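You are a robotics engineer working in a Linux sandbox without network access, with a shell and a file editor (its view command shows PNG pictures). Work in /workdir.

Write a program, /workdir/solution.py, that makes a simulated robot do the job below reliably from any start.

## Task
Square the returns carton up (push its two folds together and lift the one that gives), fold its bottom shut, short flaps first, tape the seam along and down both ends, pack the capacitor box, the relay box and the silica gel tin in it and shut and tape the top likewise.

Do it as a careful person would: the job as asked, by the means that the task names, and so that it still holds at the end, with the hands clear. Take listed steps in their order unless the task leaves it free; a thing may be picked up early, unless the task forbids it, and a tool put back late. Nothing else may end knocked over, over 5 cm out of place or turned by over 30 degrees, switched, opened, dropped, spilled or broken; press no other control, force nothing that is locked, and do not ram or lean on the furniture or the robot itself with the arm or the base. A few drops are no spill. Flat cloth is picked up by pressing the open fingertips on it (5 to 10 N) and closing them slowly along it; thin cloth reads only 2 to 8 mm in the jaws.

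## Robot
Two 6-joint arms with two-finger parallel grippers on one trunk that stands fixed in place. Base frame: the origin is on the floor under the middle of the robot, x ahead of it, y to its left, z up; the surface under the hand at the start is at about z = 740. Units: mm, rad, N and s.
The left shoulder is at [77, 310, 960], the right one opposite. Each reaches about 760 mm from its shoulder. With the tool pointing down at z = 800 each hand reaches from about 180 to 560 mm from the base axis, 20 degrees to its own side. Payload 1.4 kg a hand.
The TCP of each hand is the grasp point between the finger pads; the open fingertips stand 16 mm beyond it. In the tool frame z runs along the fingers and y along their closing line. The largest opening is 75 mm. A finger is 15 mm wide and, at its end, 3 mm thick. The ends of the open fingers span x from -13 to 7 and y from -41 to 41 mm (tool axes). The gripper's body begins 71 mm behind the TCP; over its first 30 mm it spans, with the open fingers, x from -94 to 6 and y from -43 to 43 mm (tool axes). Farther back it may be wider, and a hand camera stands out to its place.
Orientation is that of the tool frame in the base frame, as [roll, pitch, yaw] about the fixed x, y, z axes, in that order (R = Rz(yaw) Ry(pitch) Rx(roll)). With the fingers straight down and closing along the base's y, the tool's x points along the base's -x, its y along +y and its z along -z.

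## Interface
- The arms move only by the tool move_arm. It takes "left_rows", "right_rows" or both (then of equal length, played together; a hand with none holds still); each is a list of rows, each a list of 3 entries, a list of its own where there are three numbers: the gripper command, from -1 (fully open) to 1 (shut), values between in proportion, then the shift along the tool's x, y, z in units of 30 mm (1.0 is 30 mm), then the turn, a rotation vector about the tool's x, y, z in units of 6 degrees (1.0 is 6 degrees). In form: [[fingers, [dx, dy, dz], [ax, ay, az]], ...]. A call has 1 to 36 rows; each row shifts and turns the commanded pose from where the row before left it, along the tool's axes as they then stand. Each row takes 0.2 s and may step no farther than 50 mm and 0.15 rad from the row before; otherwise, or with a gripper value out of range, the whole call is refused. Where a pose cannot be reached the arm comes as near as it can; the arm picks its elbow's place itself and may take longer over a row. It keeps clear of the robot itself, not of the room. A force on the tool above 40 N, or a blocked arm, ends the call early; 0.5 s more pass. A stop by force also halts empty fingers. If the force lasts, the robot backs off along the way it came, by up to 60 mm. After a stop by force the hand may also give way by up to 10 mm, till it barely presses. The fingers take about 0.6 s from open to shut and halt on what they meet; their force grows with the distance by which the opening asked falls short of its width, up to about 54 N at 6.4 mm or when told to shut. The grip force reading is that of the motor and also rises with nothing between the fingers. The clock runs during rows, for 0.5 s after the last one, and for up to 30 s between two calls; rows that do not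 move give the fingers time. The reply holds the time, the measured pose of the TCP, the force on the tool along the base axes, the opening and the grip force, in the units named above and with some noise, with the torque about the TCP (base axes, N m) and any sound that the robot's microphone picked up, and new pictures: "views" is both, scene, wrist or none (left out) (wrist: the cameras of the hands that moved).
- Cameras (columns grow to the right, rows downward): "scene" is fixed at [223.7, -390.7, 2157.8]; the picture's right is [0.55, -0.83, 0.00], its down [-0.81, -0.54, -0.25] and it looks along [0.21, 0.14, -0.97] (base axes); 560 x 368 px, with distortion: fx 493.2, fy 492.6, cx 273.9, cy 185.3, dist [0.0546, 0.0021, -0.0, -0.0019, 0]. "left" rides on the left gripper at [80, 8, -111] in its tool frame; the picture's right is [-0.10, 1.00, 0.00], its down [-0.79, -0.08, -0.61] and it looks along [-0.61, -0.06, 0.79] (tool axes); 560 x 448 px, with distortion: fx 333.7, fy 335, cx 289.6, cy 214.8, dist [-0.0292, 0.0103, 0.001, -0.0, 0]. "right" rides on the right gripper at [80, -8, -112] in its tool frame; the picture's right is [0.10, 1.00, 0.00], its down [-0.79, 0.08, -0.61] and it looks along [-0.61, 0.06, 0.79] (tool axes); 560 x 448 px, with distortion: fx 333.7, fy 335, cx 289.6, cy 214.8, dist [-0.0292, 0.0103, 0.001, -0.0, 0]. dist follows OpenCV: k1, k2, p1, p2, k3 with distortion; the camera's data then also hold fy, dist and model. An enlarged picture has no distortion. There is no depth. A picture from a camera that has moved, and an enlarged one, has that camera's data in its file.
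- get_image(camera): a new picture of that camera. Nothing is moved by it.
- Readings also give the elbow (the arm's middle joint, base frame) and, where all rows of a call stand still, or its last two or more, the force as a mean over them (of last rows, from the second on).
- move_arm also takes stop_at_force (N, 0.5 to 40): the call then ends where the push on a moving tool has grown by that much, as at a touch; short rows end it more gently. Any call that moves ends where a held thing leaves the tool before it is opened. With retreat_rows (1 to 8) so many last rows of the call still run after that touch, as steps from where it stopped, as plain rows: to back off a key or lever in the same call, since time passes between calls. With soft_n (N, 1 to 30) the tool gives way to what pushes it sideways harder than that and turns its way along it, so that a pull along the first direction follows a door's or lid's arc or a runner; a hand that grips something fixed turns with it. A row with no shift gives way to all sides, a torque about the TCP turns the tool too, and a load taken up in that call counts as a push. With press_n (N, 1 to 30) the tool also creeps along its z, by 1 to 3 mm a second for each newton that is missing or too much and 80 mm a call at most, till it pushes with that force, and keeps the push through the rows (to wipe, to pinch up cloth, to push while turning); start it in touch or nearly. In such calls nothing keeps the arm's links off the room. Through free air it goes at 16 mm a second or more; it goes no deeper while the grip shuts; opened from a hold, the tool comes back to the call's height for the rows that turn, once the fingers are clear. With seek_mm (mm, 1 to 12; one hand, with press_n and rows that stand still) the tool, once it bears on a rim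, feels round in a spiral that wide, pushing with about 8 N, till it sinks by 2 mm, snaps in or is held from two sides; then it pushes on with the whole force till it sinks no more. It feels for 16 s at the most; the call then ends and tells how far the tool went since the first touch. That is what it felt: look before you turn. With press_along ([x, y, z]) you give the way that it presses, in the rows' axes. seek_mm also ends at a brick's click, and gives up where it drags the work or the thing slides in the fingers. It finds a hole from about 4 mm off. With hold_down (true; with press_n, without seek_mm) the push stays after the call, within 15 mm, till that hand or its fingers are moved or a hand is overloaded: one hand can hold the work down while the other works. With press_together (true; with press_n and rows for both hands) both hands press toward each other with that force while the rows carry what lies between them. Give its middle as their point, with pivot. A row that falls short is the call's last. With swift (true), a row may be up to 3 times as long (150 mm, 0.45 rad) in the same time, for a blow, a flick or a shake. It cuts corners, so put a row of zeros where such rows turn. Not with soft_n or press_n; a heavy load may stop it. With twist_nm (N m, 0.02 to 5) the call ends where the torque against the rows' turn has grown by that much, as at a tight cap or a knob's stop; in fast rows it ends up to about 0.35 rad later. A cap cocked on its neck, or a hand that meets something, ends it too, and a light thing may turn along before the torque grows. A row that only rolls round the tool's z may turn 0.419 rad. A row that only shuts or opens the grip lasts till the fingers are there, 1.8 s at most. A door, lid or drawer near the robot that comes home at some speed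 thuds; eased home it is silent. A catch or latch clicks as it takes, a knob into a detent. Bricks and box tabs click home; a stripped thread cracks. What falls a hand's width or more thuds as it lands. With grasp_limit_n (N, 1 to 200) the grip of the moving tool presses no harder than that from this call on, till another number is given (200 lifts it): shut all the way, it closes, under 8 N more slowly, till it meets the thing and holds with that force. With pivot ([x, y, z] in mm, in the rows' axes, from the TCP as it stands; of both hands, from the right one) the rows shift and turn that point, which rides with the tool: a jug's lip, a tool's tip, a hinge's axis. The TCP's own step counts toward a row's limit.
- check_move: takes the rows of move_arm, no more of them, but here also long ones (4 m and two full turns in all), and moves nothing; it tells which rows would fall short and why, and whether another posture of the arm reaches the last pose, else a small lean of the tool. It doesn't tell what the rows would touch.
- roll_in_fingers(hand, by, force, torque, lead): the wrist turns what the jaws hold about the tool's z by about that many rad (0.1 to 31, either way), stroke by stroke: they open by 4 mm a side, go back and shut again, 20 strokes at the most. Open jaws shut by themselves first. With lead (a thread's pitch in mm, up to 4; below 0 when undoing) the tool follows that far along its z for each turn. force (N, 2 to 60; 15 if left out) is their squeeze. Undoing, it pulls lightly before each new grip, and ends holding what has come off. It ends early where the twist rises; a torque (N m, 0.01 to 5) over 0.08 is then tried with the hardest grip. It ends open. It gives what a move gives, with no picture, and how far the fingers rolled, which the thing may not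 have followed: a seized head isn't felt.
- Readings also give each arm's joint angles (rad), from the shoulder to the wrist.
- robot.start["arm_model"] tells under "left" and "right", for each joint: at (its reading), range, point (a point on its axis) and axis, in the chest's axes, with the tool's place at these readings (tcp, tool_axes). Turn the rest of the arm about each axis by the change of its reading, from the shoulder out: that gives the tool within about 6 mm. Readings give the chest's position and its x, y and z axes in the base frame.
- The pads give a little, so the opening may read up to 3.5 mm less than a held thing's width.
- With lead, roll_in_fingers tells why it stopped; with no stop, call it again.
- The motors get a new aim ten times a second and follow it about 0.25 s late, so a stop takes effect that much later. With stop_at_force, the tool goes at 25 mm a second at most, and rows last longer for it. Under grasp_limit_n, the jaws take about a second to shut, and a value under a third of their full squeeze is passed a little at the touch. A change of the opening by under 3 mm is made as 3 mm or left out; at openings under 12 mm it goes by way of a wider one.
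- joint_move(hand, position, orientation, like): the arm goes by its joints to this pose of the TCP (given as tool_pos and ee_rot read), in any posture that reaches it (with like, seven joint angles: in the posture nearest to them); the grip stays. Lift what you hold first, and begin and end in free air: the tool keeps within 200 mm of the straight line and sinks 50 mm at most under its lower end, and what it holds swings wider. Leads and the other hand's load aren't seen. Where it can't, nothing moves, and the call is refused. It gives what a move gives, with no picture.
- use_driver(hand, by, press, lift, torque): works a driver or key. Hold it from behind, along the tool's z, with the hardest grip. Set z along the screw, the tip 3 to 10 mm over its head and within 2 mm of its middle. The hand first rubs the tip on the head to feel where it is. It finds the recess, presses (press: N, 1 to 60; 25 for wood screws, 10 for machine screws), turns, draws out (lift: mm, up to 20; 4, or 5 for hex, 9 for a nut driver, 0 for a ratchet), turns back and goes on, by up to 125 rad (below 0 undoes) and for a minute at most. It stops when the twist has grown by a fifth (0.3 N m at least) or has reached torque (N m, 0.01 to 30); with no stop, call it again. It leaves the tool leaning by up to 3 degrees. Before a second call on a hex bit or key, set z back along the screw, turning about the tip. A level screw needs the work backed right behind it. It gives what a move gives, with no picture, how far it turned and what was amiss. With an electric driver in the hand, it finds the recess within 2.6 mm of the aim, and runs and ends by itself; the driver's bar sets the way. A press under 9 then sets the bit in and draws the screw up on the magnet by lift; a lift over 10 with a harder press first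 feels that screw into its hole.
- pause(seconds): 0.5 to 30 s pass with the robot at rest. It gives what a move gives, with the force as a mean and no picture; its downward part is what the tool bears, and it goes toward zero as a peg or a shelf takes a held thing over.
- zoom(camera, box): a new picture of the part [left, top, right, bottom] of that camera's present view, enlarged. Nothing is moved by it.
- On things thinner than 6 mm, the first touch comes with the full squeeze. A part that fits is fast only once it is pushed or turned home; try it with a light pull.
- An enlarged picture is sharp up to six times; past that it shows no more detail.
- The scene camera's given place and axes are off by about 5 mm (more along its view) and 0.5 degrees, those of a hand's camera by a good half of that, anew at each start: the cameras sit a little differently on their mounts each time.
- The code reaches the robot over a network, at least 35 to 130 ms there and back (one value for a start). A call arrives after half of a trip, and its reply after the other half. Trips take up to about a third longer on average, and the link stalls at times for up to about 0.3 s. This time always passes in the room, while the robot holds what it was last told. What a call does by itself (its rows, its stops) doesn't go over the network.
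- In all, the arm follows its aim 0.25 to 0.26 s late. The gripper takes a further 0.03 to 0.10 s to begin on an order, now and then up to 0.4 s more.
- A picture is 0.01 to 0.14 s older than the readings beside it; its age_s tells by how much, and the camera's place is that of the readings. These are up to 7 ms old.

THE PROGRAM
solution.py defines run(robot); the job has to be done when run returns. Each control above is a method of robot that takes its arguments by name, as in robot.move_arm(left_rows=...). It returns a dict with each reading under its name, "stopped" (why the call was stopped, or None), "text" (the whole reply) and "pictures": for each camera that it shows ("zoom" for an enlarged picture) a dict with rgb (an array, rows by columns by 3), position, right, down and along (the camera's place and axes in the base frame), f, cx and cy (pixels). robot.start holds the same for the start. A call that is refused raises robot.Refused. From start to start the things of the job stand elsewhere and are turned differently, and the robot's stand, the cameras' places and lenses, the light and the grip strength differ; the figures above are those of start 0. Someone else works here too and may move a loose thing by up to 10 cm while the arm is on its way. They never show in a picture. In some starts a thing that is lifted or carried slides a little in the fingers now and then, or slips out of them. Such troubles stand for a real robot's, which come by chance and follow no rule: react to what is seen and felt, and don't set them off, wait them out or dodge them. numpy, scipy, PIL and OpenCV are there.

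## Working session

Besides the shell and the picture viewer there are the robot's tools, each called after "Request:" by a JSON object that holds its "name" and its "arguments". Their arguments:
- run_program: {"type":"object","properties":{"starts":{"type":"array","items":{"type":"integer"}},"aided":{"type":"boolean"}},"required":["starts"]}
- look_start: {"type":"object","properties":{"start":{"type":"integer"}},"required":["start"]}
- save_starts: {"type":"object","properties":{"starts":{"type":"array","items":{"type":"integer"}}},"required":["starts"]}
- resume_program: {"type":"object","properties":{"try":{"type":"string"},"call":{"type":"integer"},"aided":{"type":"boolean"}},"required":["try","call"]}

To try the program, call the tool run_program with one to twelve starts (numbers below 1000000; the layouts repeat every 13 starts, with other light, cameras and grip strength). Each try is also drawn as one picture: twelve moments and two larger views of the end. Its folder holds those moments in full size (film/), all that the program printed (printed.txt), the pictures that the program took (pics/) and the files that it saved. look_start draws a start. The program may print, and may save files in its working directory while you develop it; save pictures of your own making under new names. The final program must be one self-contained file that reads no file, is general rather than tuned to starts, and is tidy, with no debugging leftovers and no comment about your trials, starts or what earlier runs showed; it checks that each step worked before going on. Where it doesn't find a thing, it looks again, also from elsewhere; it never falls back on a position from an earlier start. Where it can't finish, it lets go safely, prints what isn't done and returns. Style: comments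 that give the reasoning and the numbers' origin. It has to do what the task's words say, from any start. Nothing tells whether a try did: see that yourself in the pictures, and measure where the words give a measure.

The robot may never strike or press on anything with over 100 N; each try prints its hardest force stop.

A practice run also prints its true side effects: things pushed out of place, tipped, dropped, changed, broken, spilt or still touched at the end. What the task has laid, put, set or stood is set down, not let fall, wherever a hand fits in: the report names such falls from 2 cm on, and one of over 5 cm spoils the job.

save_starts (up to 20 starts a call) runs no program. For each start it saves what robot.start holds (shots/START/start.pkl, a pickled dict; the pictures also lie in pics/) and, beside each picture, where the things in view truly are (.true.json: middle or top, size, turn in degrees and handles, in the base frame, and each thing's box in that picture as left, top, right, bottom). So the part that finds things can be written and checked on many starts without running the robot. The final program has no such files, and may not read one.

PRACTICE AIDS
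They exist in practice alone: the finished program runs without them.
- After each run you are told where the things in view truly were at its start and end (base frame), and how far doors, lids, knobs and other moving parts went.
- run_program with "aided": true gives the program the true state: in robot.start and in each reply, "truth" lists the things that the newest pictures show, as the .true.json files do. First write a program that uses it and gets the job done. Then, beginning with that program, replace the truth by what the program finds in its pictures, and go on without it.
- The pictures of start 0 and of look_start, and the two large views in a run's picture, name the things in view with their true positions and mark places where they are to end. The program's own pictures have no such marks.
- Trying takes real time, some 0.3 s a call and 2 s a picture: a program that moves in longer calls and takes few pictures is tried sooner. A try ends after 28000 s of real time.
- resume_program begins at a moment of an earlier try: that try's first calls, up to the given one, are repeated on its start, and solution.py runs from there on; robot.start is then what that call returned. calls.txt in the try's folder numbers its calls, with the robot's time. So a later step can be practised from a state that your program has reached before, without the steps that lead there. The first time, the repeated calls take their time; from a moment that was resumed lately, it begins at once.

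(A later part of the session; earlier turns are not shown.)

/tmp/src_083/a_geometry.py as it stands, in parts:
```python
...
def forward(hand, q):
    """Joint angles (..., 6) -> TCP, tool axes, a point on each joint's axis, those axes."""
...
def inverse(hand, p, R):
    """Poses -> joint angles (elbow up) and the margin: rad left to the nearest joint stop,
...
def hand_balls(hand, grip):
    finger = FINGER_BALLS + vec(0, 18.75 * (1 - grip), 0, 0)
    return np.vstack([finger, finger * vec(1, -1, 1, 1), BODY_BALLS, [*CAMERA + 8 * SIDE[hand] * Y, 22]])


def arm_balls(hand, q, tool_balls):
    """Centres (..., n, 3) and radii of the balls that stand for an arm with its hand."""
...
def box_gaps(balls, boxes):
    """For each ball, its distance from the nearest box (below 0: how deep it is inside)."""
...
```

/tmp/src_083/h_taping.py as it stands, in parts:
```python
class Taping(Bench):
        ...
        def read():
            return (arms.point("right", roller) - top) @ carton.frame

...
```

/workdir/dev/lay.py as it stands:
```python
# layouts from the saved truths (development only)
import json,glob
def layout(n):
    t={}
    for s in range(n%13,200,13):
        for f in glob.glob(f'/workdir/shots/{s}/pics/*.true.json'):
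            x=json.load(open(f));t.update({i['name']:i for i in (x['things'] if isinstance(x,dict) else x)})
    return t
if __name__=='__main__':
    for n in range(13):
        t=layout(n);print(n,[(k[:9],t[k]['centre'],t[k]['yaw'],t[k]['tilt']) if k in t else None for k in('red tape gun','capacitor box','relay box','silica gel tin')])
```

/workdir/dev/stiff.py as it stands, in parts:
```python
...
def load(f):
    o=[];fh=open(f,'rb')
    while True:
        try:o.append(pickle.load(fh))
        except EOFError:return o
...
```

```bash
cd /workdir; cat src/h_taping.py src/i_packing.py src/j_job.py
```

```text
class Taping(Bench):
    """Handles the tape gun."""

    def take_gun(self, grasp):
        arms = self.arms
        arms.travel({"right": self.gun.pose(grasp, 70)}, self.boxes(), {"right": -0.6})
        view = self.eyes.from_hand("right")
        # The camera looks along the gun at a slant, so that its height has to be fitted too.
        gun, misfit = fit_outline(view, red_mask(view), self.gun, dict(x=4, y=4, yaw=2, up=3))
        self.expect(misfit < 0.45 and np.linalg.norm(gun.centre - self.gun.centre) < 45, "the tape gun is not where it was")
        self.gun = gun = gun.moved(up=np.clip(gun.centre[2] - TABLE_Z - 31, -2, 8))
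        self.gun_home = self.gun_home or gun
        arms.move({"right": gun.pose(grasp, 50)}, step=15)
        self.expect(arms.move({"right": gun.pose(grasp, 10)}, step=5, stop_at_force=14) or MOCK, "a finger came down on the tape gun")
        arms.move({"right": gun.pose(grasp)}, step=5)
        arms.fingers({"right": 1}, 4, grasp_limit_n=200)
        self.held["right"], arms.load["right"] = (gun, grasp), grasp.balls()
        arms.move({"right": gun.pose(grasp, 28)}, step=8)
        self.mind_gun()

    def mind_gun(self):
        self.expect(17 < self.arms.width("right") < 27, "the tape gun is not in the hand")  # its handle is 21 mm thick

    def put_gun(self, gun, grasp):
        arms = self.arms
        arms.move({"right": gun.pose(grasp, -3)}, step=5)
        arms.fingers({"right": -0.6})
        del self.held["right"]
        arms.load["right"], self.gun = NOTHING, gun
        arms.move({"right": gun.pose(grasp, 70)})

    def carry_gun(self, goal):
        """Moves the gun to a goal unless it is there, lying on its side and just clear of the table."""
        arms = self.arms
        if np.linalg.norm(goal.centre - self.gun.centre) < 25 and abs(wrap(goal.yaw - self.gun.yaw)) < 10:
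            return
        grasps = [Grasp(tilt, -1, side) for side in (0, 10, 20) for tilt in (20, 32, 45)]
        grasp = arms.easiest("right", grasps, lambda grasp: [gun.pose(grasp, up) for gun in (self.gun, goal) for up in (0, 70)],
                             self.table.tall + self.carton.boxes(), -0.6, 15)
        self.take_gun(grasp)
        gun = self.gun
        way = [gun.moved(t * (goal.x - gun.x), t * (goal.y - gun.y), t * wrap(goal.yaw - gun.yaw)) for t in np.linspace(0, 1, 6)]
        arms.move(*[{"right": gun.pose(grasp, 28)} for gun in way], step=15)
        self.mind_gun()
        self.put_gun(goal, grasp)

    def return_gun(self):
        home = self.gun_home
        self.carry_gun(home)
        self.find_gun()
        print("      home", home.centre, home.yaw, self.gun.centre, self.gun.yaw)
        self.expect(np.linalg.norm(home.centre - self.gun.centre) < 32 and abs(wrap(home.yaw - self.gun.yaw)) < 15,
                    "the tape gun is not back in its place")

    def tape(self):
        """The left hand presses the long flaps shut, astride the seam, while the right one tapes."""
        arms = self.arms
        self.bring(TAPE_SPOTS)
        self.carry_gun(GUN_READY)
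        carton = self.carton

        def astride(lean):
            return [tip("left", down(carton.yaw - 90, lean), carton.at(-35, 0, carton.top() + height), -force * Z)
                    for height, force in ((85, 0), (45, 0), (20, 6), (2, 25))]

        above, *pressing = astride(arms.easiest("left", (44, 50, 56, 62), astride, [], -1, 5))
        arms.travel({"left": above}, self.boxes(), {"left": -1})
        self.expect(self.still_there(), "the carton has been moved")
        arms.move(*[{"left": pose} for pose in pressing], step=6, settle=2)
        self.expect(MOCK or abs(arms.point("left")[2] - TABLE_Z - carton.top()) < 20, "the flaps do not go flat")
        self.take_gun(TAPING)
        # A strip that has gone astray is covered by the next, laid a little to one side.
        self.roll_tape(carton.but(flaps=SHUT), (0, 6, -6)[self.trial % 3], 0.5 * self.trial)
        self.carton = carton.but(flaps=SHUT)
        seam = seam_taped(self.look(), self.carton).mean()
        tails = [self.eyes.tail(hand, self.carton, self.boxes()) for hand in HANDS]
        print("      taped", seam, tails)
        # A full tail is 60 mm long. Those of the top run into those of the bottom.
        if not MOCK and (seam < 0.95 or min(tails) < (90 if carton.under == SHUT else 50)):
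            self.carton = self.carton.but(flaps=carton.flaps)
            raise Trouble("the tape does not cover the seam and both ends")

    def roll_tape(self, carton, aside, harder):
        """Draws the roller up the right end, along the seam and down the left end. Places are those
        of the roller's axis, from the middle of the carton's top: it has a radius of 12 mm."""
        arms = self.arms
        roller, top = TAPING.in_tool(Gun.ROLLER), carton.at(0, 0, carton.top())
        weights = (TAPING.in_tool(vec(15, -8, 0)), 4), (vec(-44, 0, -70), 4)  # the gun and the hand
        error = vec(0, 0, 0)  # where the roller is read to be, less where it is on the carton
        trim = vec(0, 0, 0)  # what the command needs beyond that

        def pose(u, height, swing, force=0 * X):
            R = carton.frame @ turn(Y, -swing * DEG) @ np.c_[-Z, X, -Y] @ TAPING.axes
            return place("right", R, roller, top + carton.frame @ (vec(u, 0, height) + error + trim), carton.frame @ force, weights)

        def read():
            return (arms.point("right", roller) - top) @ carton.frame

        def go(*stations, step=8):
            """Gives by how much the roller falls short of the last station."""
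            arms.move(*[{"right": pose(*station)} for station in stations], step=step, settle=2)
            self.mind_gun()
            u, height = stations[-1][:2]
            short = vec(u, 0, height) + error - read()
            print("      ", np.round(stations[-1][:3]), "short", short.round(), "F", (arms.force("right") @ carton.frame + 4.5 * Z).round(), "trim", trim.round(), "err", error.round(), arms.sounds.count("rip"))
            return short

        def roll(normal, newtons, *stations, pull=1.2):
            """Along one face. The soft wrist trails and strays, which is made up for as it goes."""
            for station in stations:
                short = go((*station, -newtons * normal + pull * np.cross(normal, Y)))
                self.expect(MOCK or abs(short @ normal) < 28 and np.abs(short).max() < 40, "the roller has lost its way on the carton")
                trim[:] = np.clip(trim + vec(0.5, 0.8, 0.5) * (short - normal * (normal @ short)), -25, 25)
                error[:] -= 0.7 * normal * (normal @ short) * (not MOCK)

        def beside(lean):
            return [tip("left", down(carton.yaw - 90, lean, -30), carton.at(-75, 66, carton.top() + height), -force * Z)
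                    for height, force in ((55, 0), (10, 5), (0, 17))]

        pressing = beside(arms.easiest("left", (38, 45, 52, 59), beside, [], 1, 5))
        arms.travel({"right": pose(172, -62, -8)}, self.others() + carton.boxes())
        short = go((172, -64, -8))
        error[1] = aside - short[1] - self.eyes.off_seam(carton, arms.point("right", roller))
        self.expect(abs(error[1]) < 30, "the tape gun has turned in the fingers")
        trim += short
        free = trim.copy()
        go((146, -64, -8))
        # The tape sticks from some 4 N on, and is then heard to rip off the roll.
        # Much more than that would push the carton from under the left hand.
        for newtons in vec(4.7, 5.7, 6.7) + harder:
            roll(X, newtons, (136, -64, -8), (136, -62, -8), pull=0)
            arms.sounds = []
            roll(X, newtons, (136, -50, -8), (136, -38, -8), (136, -26, -8))
            if "rip" in arms.sounds or MOCK:
                break
        roll(X, newtons, (136, -14, -8), (136, -3, -8))
        trim[::2] = free[::2]
        go((134, 8, -6, -3 * X), (126, 20, -3, -1.5 * X), (110, 22, 0, -1.2 * X))
        roll(Z, 3, (110, 12, 2))
        roll(Z, 5, (110, 12, 2), *[(u, 12, 8) for u in (90, 68, 46, 25)])
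        roll(Z, 5, (25, 12, 8), pull=-0.5)
        # The tape now holds the flaps, and the left hand can leave the seam. Should the carton
        # shift meanwhile, the roller goes with it.
        before = read()
        arms.move({"left": arms.shifted("left", 70 * Z)}, step=10)
        arms.fingers({"left": 1})
        arms.move(*[{"left": pose} for pose in pressing], step=10, settle=2)
        error[:2] += (read() - before)[:2]
        roll(Z, 5, *[(u, 12, np.interp(u, (-112, 0), (52, 12))) for u in (0, -25, -50, -72, -94, -112)])
        # The roller drops off the far edge when its axis is 4 to 14 mm beyond, which tells where that edge is.
        for u in range(-126, -190, -9):
            edge = read()[0]
            if go((u, 12, 52, -5 * Z - 1.2 * X))[2] > 9:
                break
        error[0], trim[::2] = edge + 129, free[::2]
        go((-150, -6, 52, -1.2 * Z), (-142, -8, 52, -1.2 * Z))
        roll(-X, 4.4 + harder, *[(-136, height, 52) for height in (-8, -10, -22, -34)])
        roll(-X, 5.2 + harder, *[(-136, height, 52) for height in (-46, -58, -66)])
        # Drawn away by some 10 cm, the tape snaps.
        trim[:] = free
        go((-170, -58, 45), (-215, -25, 32), (-205, 50, 22), step=12)
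        arms.move({"left": pressing[0]}, step=10)
        self.eyes.make_way(carton.outline(), self.others() + carton.boxes(), ["left"])
        go((-120, 75, 22), (40, 70, 12), (190, 45, 12), step=25)
        arms.travel({"right": self.gun.pose(TAPING, 28)}, self.others() + carton.boxes())
        self.mind_gun()
        self.put_gun(self.gun, TAPING)


class Packing(Bench):
    """Packs the goods. The right hand reaches into the carton; the left one passes it what lies too far."""
    # Places (u, v) on the carton's floor that the hand can reach between the upright flaps.
    SLOTS = {"capacitor box": (-42, -29), "relay box": (-42, 40), "silica gel tin": (58, -12)}
    LEANS = (0, 10, 20, 30, 40)

    def hold_rooms(self, hand, goods, holds, boxes):
        """The room for each hold (columns) on each of some goods (rows), on it and above it."""
        p, R = stack(good.pose(hold) for good in goods for hold in holds)
        rooms = [self.arms.room(hand, p + by, R, boxes, -1) for by in (0 * Z, 50 * Z, R @ vec(20, 0, -75))]
        return np.min(rooms, 0).reshape(len(goods), len(holds))

    def best_hold(self, hand, good, lean, boxes):
        """The best hold with this lean, and its worth: the room, less a share for being askew.
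        Jaws that are up to 24 degrees off a box's sides still pull it straight as they shut."""
        headings = range(0, 360, 15) if good.round else [way + off for way in (0, 180) for off in (0, -12, 12, -24, 24)]
        holds = list(itertools.product(headings, [lean], (0, -10, 10, -20, 20)))
        askew = [0.35 * abs(side) + 0.3 * abs(wrap(heading, 180)) * (not good.round) for heading, _, side in holds]
        worth = np.minimum(self.hold_rooms(hand, [good], holds, boxes)[0], 15) - askew
        return worth.max(), holds[worth.argmax()]

    def slot(self, name):
        """The places that a good passes on its way down into the carton, where it ends in its slot."""
        carton, (u, v), height = self.carton, self.SLOTS[name], Good.SIZES[name][2]
        return [Good(name, carton.at(u, share * v, 8 + height + up), carton.yaw + 90)
                for up, share in ((215, 0), (170, 0), (125, 0), (80, 0), (60, 1), (0, 1))]

    def find_good(self, name):
        """Looks for a good with the scene camera, and where that fails, with the left hand's."""
        self.goods[name] = None
        self.eyes.make_way(grid(np.arange(260, 740, 40), np.arange(-80, 400, 40)), self.boxes())
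        self.goods[name] = self.spot_good(self.eyes.view(), name)
        for x, y in ((480, 120), (630, 120), (630, 280), (480, 280), (330, 200), (340, 40), (560, -10)):
            if self.goods[name]:
                return
            spot = vec(x, y, TABLE_Z + 6 + Good.SIZES[name][2])
            good, score = match_rim(self.eyes.peer("left", spot, Z, self.boxes(), 210), Good(name, spot, 0), 110, 2.0, 88)
            self.goods[name] = good if score > 0.55 else None
        self.expect(self.goods[name], "the %s is not to be found" % name)

    def take_good(self, hand, name, hold):
        arms, guess = self.arms, self.goods[name]
        p, R = guess.pose(hold)
        arms.travel({hand: (p + R @ vec(20, 0, -75), R)}, self.boxes(), {hand: -1})
        seen, score = match_rim(self.eyes.from_hand(hand), guess, 45, 1.8, 12, True)
        x, y, _ = seen.top - guess.top
        good = self.goods[name] = guess.moved(x, y, 0 if guess.round else wrap(seen.yaw - guess.yaw, 180))
        self.expect(score > 0.22 and np.hypot(x, y) < 35 and abs(good.yaw - guess.yaw) < 15, "the %s is not where it was" % name)
        arms.move({hand: good.pose(hold, 38)}, step=12)
        # The lower fingertip feels for what the good stands on; both then shut some 12 mm above that.
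        tilt = 41 * abs(np.sin(hold[2] * DEG))
        height = arms.land(hand, 75) - tilt - (good.top[2] - good.size[2])
        self.expect(MOCK or height < 24, "a finger came down on the %s" % name)
        arms.move({hand: arms.shifted(hand, (5 + max(12 - tilt, 0)) * Z)}, step=5)
        arms.fingers({hand: 1}, 7, grasp_limit_n=12)  # no harder than is good for a light box
        self.held[hand], arms.load[hand] = (good, hold), good.balls(hold)
        arms.move({hand: arms.shifted(hand, 55 * Z)}, step=8)
        self.mind_good(hand)

    def mind_good(self, hand):
        good = self.held[hand][0]
        self.expect(MOCK or abs(self.arms.width(hand) + 1 - good.size[1]) < 5, "the %s is not in the hand" % good.name)

    def put_good(self, hand, good, hold, away):
        """Lowers a good until it stands, and lets go. `away` is where the hand goes from there."""
        arms = self.arms
        self.mind_good(hand)
        arms.move({hand: good.pose(hold, 25)}, step=10)
        arms.land(hand, 55)
        self.expect(MOCK or arms.pose(hand)[0][2] - good.pose(hold)[0][2] < 22, "the %s came down on something" % good.name)
        self.mind_good(hand)
        arms.fingers({hand: 1 - (good.size[1] + 10) / 37.5})
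        del self.held[hand]
        arms.load[hand] = NOTHING
        arms.move({hand: arms.shifted(hand, 30 * Z)}, *[{hand: pose} for pose in away], step=15)

    def pass_on(self, name, lean, boxes):
        """The left hand sets a good where the right one can take it with this lean."""
        good = self.goods[name]
        places = [Good(name, vec(x, y, TABLE_Z + 4 + good.size[2]), yaw) for x in range(300, 481, 30) for y in range(-40, 141, 30)
                  for yaw in ([0] if good.round else range(0, 180, 30)) if x > self.table.near + 35]
        gaps = np.array([box_gaps((place.top + place.rim()[0] - 20 * Z, 0), boxes).min() for place in places])
        places = [place for place, gap in zip(places, gaps) if gap > 30]
        self.expect(places, "there is no place to pass the %s on" % name)
        headings = range(0, 360, 45 if good.round else 180)
        taking = self.hold_rooms("right", places, [(heading, lean, 0) for heading in headings], boxes).max(1)
        # On the bare mat a good stands straighter than on the edge of the board.
        bare = np.array([self.table.gap(place.top + place.rim()[0]).min() > 0 for place in places])
        plans = []
        for own in (*self.LEANS, -15):
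            worth, hold = self.best_hold("left", good, own, boxes)
            # A good that comes down tilted by 12 degrees turns flat in the jaws.
            holds = [(heading, own - tilt, 0) for tilt in (0, 12) for heading in headings]
            putting = self.hold_rooms("left", places, holds, boxes).clip(max=18) - [0.4 * (own - lean) for _, lean, _ in holds]
            scores = np.minimum(np.minimum(putting.max(1), taking), 18) + 4 * bare
            best = scores.argmax()
            plans.append((min(worth + 6, scores[best]) + 0.2 * worth - 0.03 * abs(own), hold, places[best], holds[putting[best].argmax()]))
        worth, hold, place, put = max(plans, key=lambda plan: plan[0])
        print("   grip", round(worth), hold, place.top, place.yaw, put)
        self.take_good("left", name, hold)
        self.arms.travel({"left": place.pose(put, 55)}, self.boxes(), step=25)
        self.put_good("left", place, put, [place.pose(put, 70)])
        self.goods[name] = place

    def pack(self, name):
        arms = self.arms
        self.look()
        self.bring(FOLD_SPOTS)
        if self.trial or not self.goods[name]:
            self.find_good(name)
        way = self.slot(name)
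        holds = list(itertools.product((0, 180), range(10, 36, 5), (0, -6, 6, -12, 12)))
        rooms = arms.room("right", *stack(good.pose(hold) for good in way for hold in holds), self.carton.well(), -0.6).reshape(len(way), -1)
        # Brushing a flap from the inside does no harm, but coming down on its edge does.
        worth = np.minimum(rooms[:4].min(0), 20) + np.minimum(rooms[4:].min(0), 6) - np.abs(holds) @ vec(0, 0.05, 0.3)
        hold = holds[worth.argmax()]
        print("   grip", hold, rooms[:, worth.argmax()])
        good, self.goods[name] = self.goods[name], None
        boxes, self.goods[name] = self.boxes(), good
        if self.best_hold("right", good, hold[1], boxes)[0] < 8:
            self.pass_on(name, hold[1], boxes)
        taking = self.best_hold("right", self.goods[name], hold[1], boxes)[1]
        self.eyes.make_way(np.vstack([self.goods[name].top + 120 * CIRCLE, self.carton.rim()]), self.boxes(), ["left"])
        self.take_good("right", name, taking)
        arms.travel({"right": way[0].pose(hold)}, self.boxes(), step=25)
        self.mind_good("right")
        self.expect(self.still_there(), "the carton has been moved")
        self.expect(arms.move(*[{"right": good.pose(hold)} for good in way[1:4]], step=10, stop_at_force=12) or MOCK, "the hand met a flap's edge")
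        arms.move({"right": way[4].pose(hold)}, step=6)
        self.put_good("right", way[5], hold, [good.pose(hold) for good in way[4::-1]])
        del self.goods[name]


class Job(Folding, Taping, Packing):
    """The steps of the job, and what is done when one of them fails."""

    def steps(self):
        def shut(end):
            return [("fold the %s's short flaps" % end, self.fold_short_flaps),
                    ("fold the %s's long flaps" % end, self.fold_long_flaps),
                    ("tape the %s" % end, self.tape)]

        return [("find the things", self.survey), ("open the carton", self.square_up), ("stand it up", self.stand_up),
                ("square it up", self.true_up), *shut("bottom"), ("turn it over", self.turn_over),
                *[("pack the " + name, lambda name=name: self.pack(name)) for name in Good.SIZES],
                *shut("top"), ("put the tape gun back", self.return_gun)]

    def back_off(self, hand):
        """Takes a hand straight away from whatever it is near, by the way that frees it best."""
        arms = self.arms
        p, R = arms.pose(hand)
        ways = [length * way for length in (0, 60, 120, 200) for way in (Z, -R[:, 2], unit(Z - R[:, 2]))]

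        def worth(by):
            q, spare = inverse(hand, *stack((p + t * by, R) for t in (0.25, 0.5, 0.75, 1)))
            gaps = arm_gaps(hand, arms.balls(hand, q), self.boxes()).min(-1)
            return min(gaps[-1], 25) + min(gaps.min(), 0) + 1000 * min(spare.min() - 0.02, 0) - 0.02 * np.linalg.norm(by)

        arms.move({hand: (p, R)}, step=10)
        arms.move({hand: (p + max(ways, key=worth), R)}, step=10, stop_at_force=15)

    def let_go(self):
        """Frees both hands. What they carry is set down where it was picked up."""
        arms = self.arms
        for hand in HANDS:
            if hand in self.held and arms.width(hand) < 10:
                del self.held[hand]
                arms.load[hand] = NOTHING
        for hand in sorted(HANDS, key=lambda hand: hand not in self.held):
            if hand not in self.held and arms.grip[hand] > 0 and arms.width(hand) > 1:
                arms.fingers({hand: max(0.6 - arms.width(hand) / 37.5, -1)})
            self.back_off(hand)
        for hand, (thing, hold) in list(self.held.items()):
            arms.travel({hand: thing.pose(hold, 40)}, self.boxes(), step=25)
            if isinstance(thing, Gun):
                self.put_gun(thing, hold)
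            else:
                self.put_good(hand, thing, hold, [thing.pose(hold, 70)])

    def recover(self):
        """Finds out anew where the carton and the gun are."""
        carton = self.carton
        if carton.flaps == carton.under == OPEN and carton.skew > 35:
            self.look(carton.but(pitch=0), carton.but(pitch=90), carton.but(pitch=0, skew=2), skew=8)
        elif carton.skew > 35 and SHUT not in (carton.flaps, carton.under):
            self.look(skew=5)
        else:
            self.look()
        self.find_gun()

    def attempt(self, name, step):
        for self.trial in range(5):
            try:
                if self.trial and self.gun:
                    self.let_go()
                    self.recover()
                step()
                return True
            except (Trouble, self.arms.robot.Refused) as trouble:
                print("Trying to %s: %s." % (name, trouble))
        return False

    def stand_back(self):
        if self.gun:
            self.let_go()
            self.eyes.make_way(self.carton.outline(), self.boxes())


def run(robot):
    job = Job(robot)
    steps = job.steps()
    undone = [name for name, _ in itertools.dropwhile(lambda step: job.attempt(*step), steps)]
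    job.attempt("stand back", job.stand_back)
    print("Not done: %s." % ", ".join(undone) if undone else "The carton is packed and taped.")
```

```bash
cd /workdir; cat dev/har.py; cat dev/mocks.sh; cat dev/ov.sh; ls dev; nproc; free -g
```

```text
# development harness for the real program: logging, pictures, truth comparison, checkpoints
from dbg import *
import dbg,time,traceback
from lay import layout
class Counter:
    def __init__(s,robot,n=0):s.robot,s.n,s.start=robot,n,robot.start;s.Refused=getattr(robot,'Refused',RuntimeError)
    def __getattr__(s,k):
        f=getattr(s.robot,k)
        def g(**a):s.n+=1;return f(**a)
        return g
WATCH=set();J=[None];NP=[0];VERB=[1]
def pic(view,name,things=(),marks=()):
    im=view.rgb[:,:,::-1].copy()
    if view.hidden.any():
        m=view.hidden.astype(np.uint8);im[cv2.dilate(m,np.ones((3,3)))>m]=(255,255,0)
    for th in things:
        m=view.drawn(th.outline() if hasattr(th,'outline') else [th.top+th.rim()[0]]);im[cv2.dilate(m,np.ones((3,3)))>m]=(255,0,0)
    for p in marks:cv2.circle(im,np.int32(view.pixels(p)).tolist(),3,(0,0,255),-1)
    NP[0]+=1;f=f'v{NP[0]:03d}_{name}';cv2.imwrite(f+'.jpg',im);pickle.dump(view,open(f+'.pkl','wb'));return f
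def desc(c):
    if isinstance(c,Carton):return f'C({c.x:.0f},{c.y:.0f},y{c.yaw:.0f},p{c.pitch:.0f},s{c.skew:.0f})'
    if isinstance(c,Gun):return f'G({c.x:.0f},{c.y:.0f},y{c.yaw:.0f})'
    if isinstance(c,Good):return f'{c.name[:3]}({np.round(c.top).astype(int)},y{c.yaw:.0f})'
    return str(c)
def tstate(tag=''):
    a=J[0].arms
    if MOCK:return
    t=truth(a);o=[]
    for n,x in sorted(t.items()):
        if 'now' in x:
            if abs(x['now'])>=4 and n!='back wall' and not(n=='right wall' and 'left wall' in t):o.append(''.join(w[0] for w in n.replace('back','k').split()).upper()+f"={x['now']:.0f}")
        elif n=='carton':
            o.append(f"{np.array(x['centre']).astype(int)} y{x['yaw']+90:.0f} t{x['tilt']}")
            th=t['left wall']['now'] if 'left wall' in t else t['right wall']['now'] if 'right wall' in t else 180-t['back wall']['now'] if 'back wall' in t else 90
            u=turn(Z,x['yaw']*DEG)@X;v=np.cross(Z,u);c=vec(*x['centre'])
            if x['tilt']<20:o.append(f"mid={np.round(c+85*np.cos(th*DEG)*u)[:2]}")
            else:
                e=85*np.cos(th*DEG)*u+87*np.sin(th*DEG)*v;e2=85*np.cos(th*DEG)*u-87*np.sin(th*DEG)*v;m=J[0].carton.middle
                o.append(f"mid={np.round(min(c+e,c+e2,key=lambda p:np.linalg.norm((p-m)[:2])))[:2]}")
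        elif n in Good.SIZES and (J[0].carton.under==SHUT or tag=='end'):o.append(f"{n[:3]}{np.array(x['centre']).astype(int)}y{x['yaw']:.0f}t{x['tilt']}")
        elif 'tape' in n and 'gun' not in n:o.append(str(x))
        elif 'gun' in n and isinstance(J[0].held.get('right',[0])[0],Gun):o.append(f"gun{np.round((vec(*x['centre'])-J[0].carton.at(0,0,J[0].carton.top()))@J[0].carton.frame)} y{x['yaw']:.0f} t{x['tilt']}")
    if t:print('   T',tag,*o)
    return t
_fit=fit_outline;LAST=[None]
def fit2(view,mask,guess,steps):
    r=_fit(view,mask,guess,steps)
    if LAST[0] is not view:print('   fit',pic(view,'fit',[r[0]]),desc(r[0]),f'{r[1]:.3f}')
    LAST[0]=view;return r
dbg.fit_outline=fit2
_rim=match_rim
def rim2(view,guess,reach,*a,**k):
    r=_rim(view,guess,reach,*a,**k)
    if reach<200:print('   rim',pic(view,'rim',[r[0]]),desc(r[0]),f'{r[1]:.2f}')
    return r
dbg.match_rim=rim2
def traced(cls,name,after=None):
    f=getattr(cls,name)
    def g(s,*a,**k):
        r=f(s,*a,**k)
        if after:after(s,r,a)
        return r
    setattr(cls,name,g)
if MOCK:
    Eyes.carton=lambda s,g,o,**k:(g[0].but(skew=float(os.environ.get('SK',70))) if g[0].skew==70 else g[0],0.,None);dbg.is_folded=lambda *a:True;dbg.pitch_of=lambda v,c:c.pitch;dbg.seam_taped=lambda *a:np.ones(3);dbg.tape_along=lambda *a:[1];_r2=rim2;dbg.match_rim=lambda v,g,reach,*a:(g,1.) if reach==45 else _r2(v,g,reach,*a);traced(Bench,'survey',lambda s,r,a:setattr(Table,'update',lambda *a:None));Bench.still_there=lambda s:True;Eyes.off_seam=lambda *a:0;Job.mind_gun=lambda s:0;Job.mind_flaps=lambda *s:0;Bench.find_gun=lambda s:setattr(s,'gun',s.gun or Gun(496,-468,-12));_f2=fit2;dbg.fit_outline=lambda v,m,g,st:(g,0.) if isinstance(g,Gun) else _f2(v,m,g,st)
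traced(Bench,'look',lambda s,r,a:(print(f'  look t={s.arms.reading["clock"]:.0f}',desc(s.carton)),tstate()))
traced(Bench,'plan_shove',lambda s,r,a:print('  shove',desc(a[0]),'->',desc(r[1][-1]),[(g[0].round(),g[2][:,2].round(1)) for g in r[0].values()]))
traced(Eyes,'line_up',lambda s,r,a:print('  lineup',r))
dbg.DEBUG=lambda v,*m:pic(v,'tip',marks=m)
dbg.PINCH=PINCH=[30]
def SNAP(j,cam='scene',things=(),marks=(),r=260):
    if MOCK:return
    v=j.eyes.around(j.carton.at(0,0,180),r) if cam=='scene' else j.eyes.from_hand(cam)
    v.hidden[:]=False;print('   snap',pic(v,cam,things,marks));return v
dbg.SNAP=SNAP
def _mv(s,r,a):
    if sys._getframe(2).f_code.co_name=="go":return tstate() if "go" in WATCH else None
    if VERB[0]:one(s,f'  {sys._getframe(2).f_code.co_name}:{sys._getframe(2).f_lineno}'+('' if r in(True,None) else ' STOP'),list(a[0]) if isinstance(a[0],dict) else HANDS)
    if VERB[0]>1 or sys._getframe(2).f_code.co_name in WATCH:tstate()
traced(Arms,'land',lambda s,r,a:print('   land',a[0],round(r)))
for n in('move','fingers'):traced(Arms,n,_mv)
def find_ck(st):
    best=None
    for f in glob.glob('/workdir/runs/*/ck_*.idx'):
        v=np.loadtxt(f);d=abs(v[0]-st['clock'])*.3+np.abs(v[1:]-np.r_[st['left_tool_pos'],st['right_tool_pos']]).max()
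        if best is None or d<best[0]:best=d,f
    print('ck',best);return best[1][:-3]+'pkl'
def go(robot,verb=1,first=None,last=None,extra=()):
    """runs the job's steps with checkpoints; resumes at the checkpoint named in dev/resume.txt"""
    quiet();VERB[0]=verb;r=Counter(robot);k0=0
    if robot.start['clock']>1 or MOCK and os.environ.get('CK'):
        f=os.environ.get('CK') or find_ck(robot.start)
        job,r.n,k0,NP[0]=pickle.load(open(f,'rb'));job.arms.robot=r;print('resumed',f,robot.start['clock'],job.arms.reading['clock'])
        for k,v in dict(held={},trial=0,gun_home=None).items():job.__dict__.setdefault(k,v)
        job.arms.__dict__.setdefault('unsure',set());job.table.__dict__.setdefault('near',MAP[job.table.edge,0,0])
        if MOCK:robot.r=dict(job.arms.reading);Table.update=lambda *a:None
        if '/081_' in f and k0>5:k0-=1
    else:job=Job(r)
    J[0]=job;t0=time.time()
    for i,(name,f) in enumerate(job.steps()):
        if i<(k0 if first is None else first):continue
        if i:
            job.arms.robot=None;rd=job.arms.reading;job.arms.reading={k:v for k,v in rd.items() if k not in('pictures','truth')}
            pickle.dump((job,r.n,i,NP[0]),open(f'ck_{i}.pkl','wb'));job.arms.robot=r
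            np.savetxt(f'ck_{i}.idx',np.r_[rd['clock'],rd['left_tool_pos'],rd['right_tool_pos']])
        if last is not None and i>last:break
        print(f'== {i} {name} call={r.n} t={job.arms.reading["clock"]:.0f} real={time.time()-t0:.0f} cpu={time.process_time():.0f}')
        try:ok=job.attempt(name,f)
        except Exception as e:
            print('FAILED',name,repr(e));traceback.print_exc(file=sys.stdout,limit=-3);ok=False
        if not ok:print('GAVE UP',name);tstate();job.attempt('stand back',job.stand_back);break
    else:job.stand_back();print('DONE')
    print('END t=%.0f'%job.arms.reading['clock']);tstate('end')
#!/bin/bash
# mocks.sh RUN STEP starts... : dry runs from checkpoints
export OMP_NUM_THREADS=1; r=$1; k=$2; shift 2
for s in "$@"; do ( M=$s CK=/workdir/runs/${r}_start$s/ck_$k.pkl python3 /workdir/dev/mock.py 6 > /tmp/mock_$s.log 2>&1 ) & done; wait
for s in "$@"; do echo "--- $s"; grep -E "${G:-Trying|GAVE|FAILED|DONE}" /tmp/mock$s/out.txt | uniq | cut -c1-200 | sed 's/np.float64//g'; grep -E "${W:-reach|Error}" /tmp/mock_$s.log | head -8 | cut -c1-130; done
#!/bin/bash
for d in runs/$1_start*; do echo "--- ${d#runs/} L$(( ${d##*start} % 13 ))"; grep -E '^==|Trying|FAILED|GAVE|DONE' $d/out.txt | awk '/^==/{s=$2;next} {print s": "$0}' | sed 's/Trying to [^:]*: //' | uniq -c | cut -c5-120; done
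__pycache__
ck.py
dbg.py
feas.py
geo.py
gn.py
har.py
kin.py
lay.py
lib.py
log.sh
maps.py
mock.py
mocks.sh
mont.py
o.sh
ov.sh
resume.txt
show.sh
sq.py
st.py
steps.py
stiff.py
sub.py
sum.py
tp.py
trace.py
up.py
var
2
               total        used        free      shared  buff/cache   available
Mem:               3           0           3           0           0           3
Swap:              0           0           0
```

```bash
cd /workdir; for s in 91 93; do echo ---- $s; grep -nE '^==|Trying|   \||grip|look' runs/083_start$s/out.txt | sed 's/np.float64//g' | cut -c1-230 | head -40; done; cat dev/dbg.py | head -60
```

```text
---- 91
1:== 0 find the things call=0 t=0 real=0 cpu=0
8:== 1 open the carton call=15 t=29 real=42 cpu=6
29:  look t=70 C(383,-328,y2,p0,s2)
47:   | the left forearm leant on something, up to 4 N
53:  look t=132 C(372,-261,y4,p0,s66)
55:== 2 stand it up call=61 t=132 real=190 cpu=15
56:   grip left (2, 50, -60, -1) 7.281483145506499
57:   | left hand out of reach, approached as far as the arm can: row 34 (row 34: the arm would meet the robot's body; short by 5.0 mm and 0.0 rad) stopped in row 34 (left hand): the arm was blocked (arm near the robot's body); th
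58:Trying to stand it up: an arm was stopped on its way.
64:  look t=152 C(371,-261,y4,p0,s67)
67:   grip left (2, 50, -60, -1) 7.94240212944203
68:   | left hand out of reach, approached as far as the arm can: row 9 (row 9: the arm would meet the robot's body; short by 15.0 mm and 0.017 rad)
69:Trying to stand it up: an arm was stopped on its way.
75:  look t=170 C(371,-261,y4,p0,s67)
78:   grip left (2, 50, -60, -1) 7.94240212944203
79:   | left hand out of reach, approached as far as the arm can: row 8 (row 8: the arm would meet the robot's body; short by 3.0 mm and 0.0 rad)
80:Trying to stand it up: an arm was stopped on its way.
86:  look t=184 C(372,-261,y4,p0,s67)
89:   grip left (2, 50, -60, -1) 8.260962332927235
90:   | left hand out of reach, approached as far as the arm can: row 10 (row 10: the arm would meet the robot's body; short by 4.0 mm and 0.017 rad)
91:Trying to stand it up: an arm was stopped on its way.
97:  look t=199 C(372,-261,y4,p0,s67)
100:   grip left (2, 50, -60, -1) 8.028887662500509
101:   | left hand out of reach, approached as far as the arm can: row 9 (row 9: the arm would meet the robot's body; short by 4.0 mm and 0.0 rad)
102:Trying to stand it up: an arm was stopped on its way.
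---- 93
1:== 0 find the things call=0 t=0 real=0 cpu=0
8:== 1 open the carton call=15 t=27 real=36 cpu=6
26:  look t=64 C(404,-256,y11,p0,s2)
56:  look t=126 C(386,-188,y12,p0,s73)
58:== 2 stand it up call=59 t=126 real=184 cpu=18
59:   grip left (2, 25, -60, -1) 9.317548540080676
61:Trying to stand it up: the carton has been moved.
67:  look t=142 C(389,-196,y12,p0,s67)
70:   grip left (2, 25, -60, -1) 7.744010126370835
71:   | left hand out of reach, approached as far as the arm can: row 8 (row 8: the arm would meet the robot's body; short by 7.0 mm and 0.0 rad)
72:Trying to stand it up: an arm was stopped on its way.
78:  look t=160 C(398,-220,y1,p0,s55)
81:   grip left (2, 50, -45, -1) -2.3756371901407647
83:   | left hand out of reach, approached as far as the arm can: row 8 (row 8: the arm would meet the robot's body; short by 13.0 mm and 0.017 rad)
84:Trying to stand it up: an arm was stopped on its way.
90:  look t=174 C(398,-220,y1,p0,s55)
93:   grip left (2, 50, -45, -1) -2.3132703674345976
95:   | left hand out of reach, approached as far as the arm can: row 7 (row 7: the arm would meet the robot's body; short by 13.0 mm and 0.017 rad)
96:Trying to stand it up: an arm was stopped on its way.
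102:  look t=187 C(399,-220,y2,p0,s54)
105:   grip left (2, 50, -45, -1) -3.9025739038868323
107:   | left hand out of reach, approached as far as the arm can: row 7 (row 7: the arm would meet the robot's body; short by 14.0 mm and 0.017 rad)
108:Trying to stand it up: an arm was stopped on its way.
# development harness: loads the parts of the program and adds logging
import sys,glob,pickle,os
for _f in sorted(glob.glob('/workdir/src/*.py')):
    exec(compile(open(_f).read(),_f,'exec'),globals())
np.set_printoptions(precision=1,suppress=True,linewidth=170)
from lib import project,ray as _ray,onz
_play=Arms.play
WORLD=[]
def _logged(s,paths,settle=1,**k):
    for h,v in paths.items():
        q,m=inverse(h,np.array([a for a,b in v]),np.array([b for a,b in v]))
        if m.min()<.02:print('WARN reach',h,round(m.min(),2),q[m.argmin()]/DEG)
        d=box_gaps(s.balls(h,q),FIXED+WORLD);d[:,[0,1,2,3,10,11,12,13]]=99
        if d.min()<0 and 'stop_at_force' not in k:print('WARN hits',h,round(d.min()),'ball',np.unravel_index(d.argmin(),d.shape)[1],'row',np.unravel_index(d.argmin(),d.shape)[0],'of',len(v))
    n=max(len(v) for v in paths.values())
    B=[s.balls(h,np.array([inverse(h,*paths[h][min(i,len(paths[h])-1)])[0] if h in paths else s.joints(h) for i in range(n)])) for h in HANDS]
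    if ball_gap(*B).min()<3:print('WARN arms',round(ball_gap(*B).min()))
    ok=_play(s,paths,settle,**k)
    ex=[l for l in s.reading['text'].split('\n') if l and not l.startswith(('clock','left_','right_','chest')) and 'allow a turn' not in l and 'as was asked' not in l and not re.fullmatch(r'stops so far: \d+.{0,25}',l)]
    if ex:print('   |',*[e[:170] for e in ex])
    pickle.dump((dict(s.command),dict(s.grip),{k:v for k,v in s.reading.items() if k not in('pictures','truth')}),open('log.pkl','ab'))
    return ok
Arms.play=_logged
def quiet(): sys.stdout=open('out.txt','w',buffering=1)
def resumed(robot,run):
    a=Arms(robot);f=open(glob.glob(f'/workdir/runs/{run:03d}_*' if isinstance(run,int) else f'/workdir/runs/{run}')[0]+'/log.pkl','rb')
    try:
        while True:
            x=pickle.load(f);c,r=x[0],x[-1];g=x[1] if len(x)==3 else {h:1 for h in HANDS}
            if r['clock']<=robot.start['clock']+.3:a.command,a.grip=c,g
    except EOFError:pass
    return a
def one(a,tag,hs=HANDS):
    o=f"{tag} t={a.reading['clock']:.0f}"
    for h in hs:
        o+=f" | {h[0]} {np.round(a.point(h)).astype(int)} e={np.round(a.pose(h)[0]-a.command[h][0]).astype(int)} F={np.round(a.force(h)).astype(int)}"
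        if .5<a.width(h)<74:o+=f" w={a.width(h)}"
    print(o)
def truth(a):
    t=a.robot.check_move(right_rows=[[a.grip['right'],[0,0,0],[0,0,0]]]).get('truth') or []
    return {x['name'].replace('returns carton','').strip() or 'carton':x for x in t}
def state(a,tag='',gun=False):
    t=truth(a);o=[]
    for n,x in sorted(t.items()):
        if 'now' in x:
            if abs(x['now'])>=2 and n!='back wall' and not(n=='right wall' and 'left wall' in t):o.append(''.join(w[0] for w in n.replace('back','k').split()).upper()+f"={x['now']:.0f}")
        elif n=='carton' or gun and 'gun' in n:o.append(f"{n[-3:]}={np.array(x['centre']).astype(int)} y{x['yaw']:.0f} t{x['tilt']}")
        elif 'tape' in n and 'gun' not in n:o.append(str(x))
    print('   S',tag,*o);return t
_n=[0]
def save(a,p,name):
    _n[0]+=1;f=f'v{_n[0]:02d}_{name}';cv2.imwrite(f+'.png',p['rgb'][:,:,::-1]);pickle.dump((p,{k:v for k,v in a.reading.items() if k!='pictures'}),open(f+'.pkl','wb'))
def look(a,pt,size=400,name='s'):
    if not hasattr(a,'sc'):a.sc=a.robot.start['pictures'].get('scene') or a.robot.get_image(camera='scene')['pictures']['scene']
    c=a.sc;u=project(c,pt);w=size*c['f']/((pt-c['position'])@c['along'])/2;hh,ww=c['rgb'].shape[:2];w2=min(w*ww/hh,ww/2);w=min(w,hh/2)
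    x=np.clip(u[0],w2,ww-w2);y=np.clip(u[1],w,hh-w)
    save(a,a.robot.zoom(camera='scene',box=[int(x-w2),int(y-w),int(x+w2),int(y+w)])['pictures']['zoom'],name)
def wrist(a,h,name='w'): save(a,a.robot.get_image(camera=h)['pictures'][h],name)
def sleeve(O,M,th=90,bot=(0,0,0,0),top=(0,0,0,0)):
    import geo
```

```bash
cd /workdir; cat /tmp/t8.py; grep -l "robot's body" runs/*/out.txt | wc -l; grep -h "robot's body" runs/*/out.txt | cut -c1-60 | sort | uniq -c | sort -rn | head; cat dev/trace.py
```

```text
import sys,os;sys.path.insert(0,'/workdir/dev')
from dbg import *
for st in (78,82,87):
    f=open(f'/workdir/runs/082_start{st}/log.pkl','rb');n=0
    try:
      while 1:
        c,g,r=pickle.load(f)
        if 'other arm' in r['text']:
            B={}
            for h in HANDS:
                R=Rotation.from_euler('xyz',r[h+'_ee_rot']).as_matrix();p=vec(*r[h+'_tool_pos'])
                q=inverse(h,p,R)[0];B[h]=arm_balls(h,q,hand_balls(h,g[h]))
            a,b=B['left'],B['right']
            d=np.linalg.norm(a[0][:,None]-b[0],axis=-1)-a[1][:,None]-b[1]
            i,j=np.unravel_index(d.argmin(),d.shape)
            ds=np.linalg.norm((a[0]-shoulder('right'))[:,:2],axis=1)-a[1];k=ds.argmin()
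            print(st,round(r['clock']),'gap',d.min().round(),i,j,a[0][i].round(),b[0][j].round(),len(a[1]),'| shoulder',ds.min().round(),k,a[0][k].round(), q/DEG)
            n+=1
            if n>3:break
    except EOFError:pass
16
     26    | right hand out of reach, approached as far as the arm c
     10    | left hand out of reach, approached as far as the arm ca
      9 STOPPED ["right hand out of reach, approached as far as the 
      2 STOPPED ["left hand out of reach, approached as far as the a
      1 90 t=52 | r tip=[ 375.1 -111.6  825.3] e=[0. 0. 0.] F=[ 0.6 
      1 60 t=50 | r tip=[ 378.9 -108.   823.2] e=[0. 0. 0.] F=[ 0.1 
      1 30 t=47 | r tip=[ 370.  -179.5  839.9] e=[0. 0. 0.] F=[-0.5 
      1 115 t=56 | r tip=[ 377.2 -110.3  825.3] e=[0. 0. 0.] F=[ 1.4
      1 100 802 45 left hand would fall short: row 13, 14, 15, 16, 1
      1 100 760 0 left hand would fall short: row 32, 33 (row 32: th
# trace.py RUN_startS t0 t1: tips per call
import sys;sys.path.insert(0,'/workdir/dev')
from dbg import *
f=open(f'/workdir/runs/{sys.argv[1]}/log.pkl','rb');t0,t1=map(float,sys.argv[2:4]);hs=[h for h in HANDS if len(sys.argv)<5 or h[0] in sys.argv[4]]
try:
  while 1:
    c,g,r=pickle.load(f)
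    if r['clock']>t1:break
    if r['clock']>t0:
        o=f"{r['clock']:.0f}"
        for h in hs:
            R=Rotation.from_euler('xyz',r[h+'_ee_rot']).as_matrix();p=vec(*r[h+'_tool_pos'])+R@FINGERTIP
            o+=f" | {p.round(1)} cmd {(c[h][0]+c[h][1]@FINGERTIP).round().astype(int)} F{np.round(r[h+'_wrist_force']).astype(int)} w{r[h+'_grip_width']}"
        print(o)
except EOFError:pass
```

```bash
cd /workdir; export OMP_NUM_THREADS=1; cat > /tmp/t10.py <<'E'
import sys,os;sys.path.insert(0,'/workdir/dev')
from dbg import *
for fn in sorted(glob.glob('/workdir/runs/*/log.pkl')):
    if "robot's body" not in open(fn[:-7]+'out.txt').read() if os.path.exists(fn[:-7]+'out.txt') else True: continue
    f=open(fn,'rb');n=0
    try:
      while 1:
        x=pickle.load(f)
        if len(x)<3:break
        c,g,r=x
        if "robot's body" in r['text']:
            h='left' if 'left hand out' in r['text'] else 'right'
            R=Rotation.from_euler('xyz',r[h+'_ee_rot']).as_matrix();p=vec(*r[h+'_tool_pos'])
            q=inverse(h,p,R)[0];B=arm_balls(h,q,hand_balls(h,g[h]))
            d=box_gaps(B,FIXED[1:3]);k=d.argmin()
            pts=forward(h,q)[2]
            print(fn[14:25],h[0],round(r['clock']),'p',p.round(),'gap',d.min().round(),k,len(d),B[0][k].round(),B[1][k],'q',(q/DEG).round(),'wr',pts[4].round(),'cam',(p+R@CAMERA).round(), re.findall(r'short by [\d.]+',r['text'])[:1])
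            n+=1
            if n>2:break
    except EOFError:pass
E
python3 /tmp/t10.py
```

```text
030_start6/ l 32 p [317. 134. 829.] gap -8.0 35 48 [178. 142. 868.] 22.0 q [-40.   1. 147.  -0.  22. -36.] wr [248. 142. 986.] cam [178. 134. 868.] ['short by 8.0']
031_start6/ r 33 p [ 351. -146.  805.] gap -3.0 36 48 [ 178. -138.  892.] 37.0 q [ 54.  40. 158. -75. -45. -62.] wr [ 196. -113.  871.] cam [ 248. -237.  846.] ['short by 20.0']
071_start40 r 196 p [ 276. -305.  914.] gap 53.0 26 48 [ 220. -366.  899.] 14.0 q [-49.  11. 146.  38.  77.  -8.] wr [ 191. -451.  945.] cam [ 139. -324.  951.] ['short by 6.0']
071_start41 r 108 p [ 248. -257.  964.] gap 82.0 45 48 [  70. -286.  986.] 44.0 q [ 55.  -7. 132.  68. -58.  27.] wr [ 177. -132. 1059.] cam [ 112. -243. 1011.] ['short by 5.0']
071_start41 r 127 p [ 243. -297.  962.] gap 82.0 45 48 [  71. -290.  986.] 44.0 q [ 42. -11. 132.  69. -52.  25.] wr [ 208. -168. 1070.] cam [ 117. -257. 1018.] ['short by 8.0']
071_start41 r 148 p [ 212. -161.  922.] gap 44.0 5 48 [ 177. -135.  911.] 9.0 q [ 82.  -7. 140.  51. -60.  35.] wr [  88. -101. 1025.] cam [  78. -212.  944.] ['short by 13.0']
071_start47 r 77 p [ 196. -319.  938.] gap 54.0 1 48 [ 187. -300.  914.] 4.0 q [ 24. -18. 134.  70. -28.   7.] wr [ 221. -229. 1083.] cam [ 105. -290. 1045.] ['short by 7.0']
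071_start47 r 94 p [ 264. -288.  941.] gap 74.0 8 48 [ 219. -242.  929.] 13.0 q [ 49.  -2. 140.  54. -63.   4.] wr [ 193. -147. 1009.] cam [ 137. -272. 1006.] ['short by 7.0']
071_start47 r 113 p [ 178. -383.  962.] gap 74.0 1 48 [ 187. -368.  935.] 4.0 q [  2. -23. 133.  73. -37.  25.] wr [ 223. -296. 1103.] cam [ 103. -285. 1037.] ['short by 14.0']
071_start50 r 106 p [ 253. -329.  927.] gap 81.0 45 48 [  72. -295.  985.] 44.0 q [ 22. -17. 137.  52. -39.  10.] wr [ 241. -228. 1065.] cam [ 136. -284.  997.] ['short by 13.0']
071_start50 r 122 p [ 232. -376.  954.] gap 81.0 45 48 [  70. -298.  985.] 44.0 q [ 10. -22. 135.  58. -41.   9.] wr [ 238. -269. 1089.] cam [ 125. -306. 1021.] ['short by 3.0']
081_start66 r 293 p [ 277. -272.  929.] gap 67.0 26 48 [ 225. -337.  915.] 14.0 q [-41.  -1. 153.  26.  76.   9.] wr [ 202. -423.  963.] cam [ 141. -300.  966.] ['short by 6.0']
081_start67 r 119 p [ 219. -199. 1003.] gap 65.0 47 48 [  69. -104. 1089.] 33.0 q [ 87. -35. 146.  56. -67.  -2.] wr [  66. -164. 1074.] cam [ 108. -287. 1029.] ['short by 13.0']
081_start67 r 134 p [ 244. -264.  933.] gap 50.0 9 48 [ 202. -167.  911.] 12.0 q [ 64. -13. 151.  48. -60. -12.] wr [ 132. -154. 1004.] cam [ 127. -290. 1014.] ['short by 18.0']
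081_start67 r 150 p [ 216. -235.  961.] gap 74.0 9 48 [ 192. -131.  942.] 12.0 q [ 70.   0. 132.  77. -52.  16.] wr [ 131. -106. 1039.] cam [ 100. -240. 1047.] ['short by 26.0']
081_start69 r 124 p [ 234. -371.  911.] gap 32.0 18 48 [ 188. -416.  899.] 13.0 q [-66.  12. 135.  64.  59. -33.] wr [ 149. -502.  983.] cam [ 100. -375.  965.] ['short by 3.0']
081_start69 r 128 p [ 235. -370.  911.] gap 32.0 18 48 [ 189. -414.  899.] 13.0 q [-66.  12. 135.  64.  59. -33.] wr [ 150. -501.  983.] cam [ 101. -374.  965.] ['short by 9.0']
081_start69 r 143 p [ 217. -399.  924.] gap 32.0 18 48 [ 165. -433.  905.] 13.0 q [-78.  18. 131.  74.  62. -41.] wr [ 109. -521.  976.] cam [  82. -387.  973.] ['short by 10.0']
083_start91 l 143 p [ 200. -220.  930.] gap 26.0 18 48 [ 159. -178.  899.] 13.0 q [-87.  36. 121. -60.  27.  72.] wr [ 81. -99. 960.] cam [211. -76. 923.] ['short by 5.0']
083_start91 l 161 p [ 203. -220.  919.] gap 16.0 18 48 [ 160. -182.  889.] 13.0 q [-88.  39. 118. -59.  32.  72.] wr [  76. -109.  950.] cam [205. -76. 915.] ['short by 15.0']
083_start91 l 175 p [ 204. -223.  920.] gap 16.0 18 48 [ 162. -184.  889.] 13.0 q [-88.  40. 118. -60.  31.  73.] wr [  78. -110.  949.] cam [207. -79. 915.] ['short by 3.0']
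083_start93 l 151 p [ 215. -210.  914.] gap 11.0 18 48 [ 167. -178.  884.] 13.0 q [-88.  42. 116. -60.  39.  71.] wr [  74. -116.  943.] cam [197. -68. 908.] ['short by 7.0']
083_start93 l 165 p [ 228. -197.  909.] gap 10.0 18 48 [ 178. -168.  879.] 13.0 q [-87.  41. 116. -57.  44.  70.] wr [  80. -116.  941.] cam [198. -56. 907.] ['short by 13.0']
083_start93 l 179 p [ 227. -198.  910.] gap 10.0 18 48 [ 177. -168.  880.] 13.0 q [-87.  41. 116. -57.  43.  70.] wr [  79. -116.  942.] cam [198. -57. 907.] ['short by 13.0']
083_start95 r 144 p [ 226. -586. 1051.] gap 82.0 45 48 [  70. -318.  986.] 44.0 q [-60.   1.  88.  66.  -0.   0.] wr [ 211. -559. 1220.] cam [ 163. -477. 1121.] []
```

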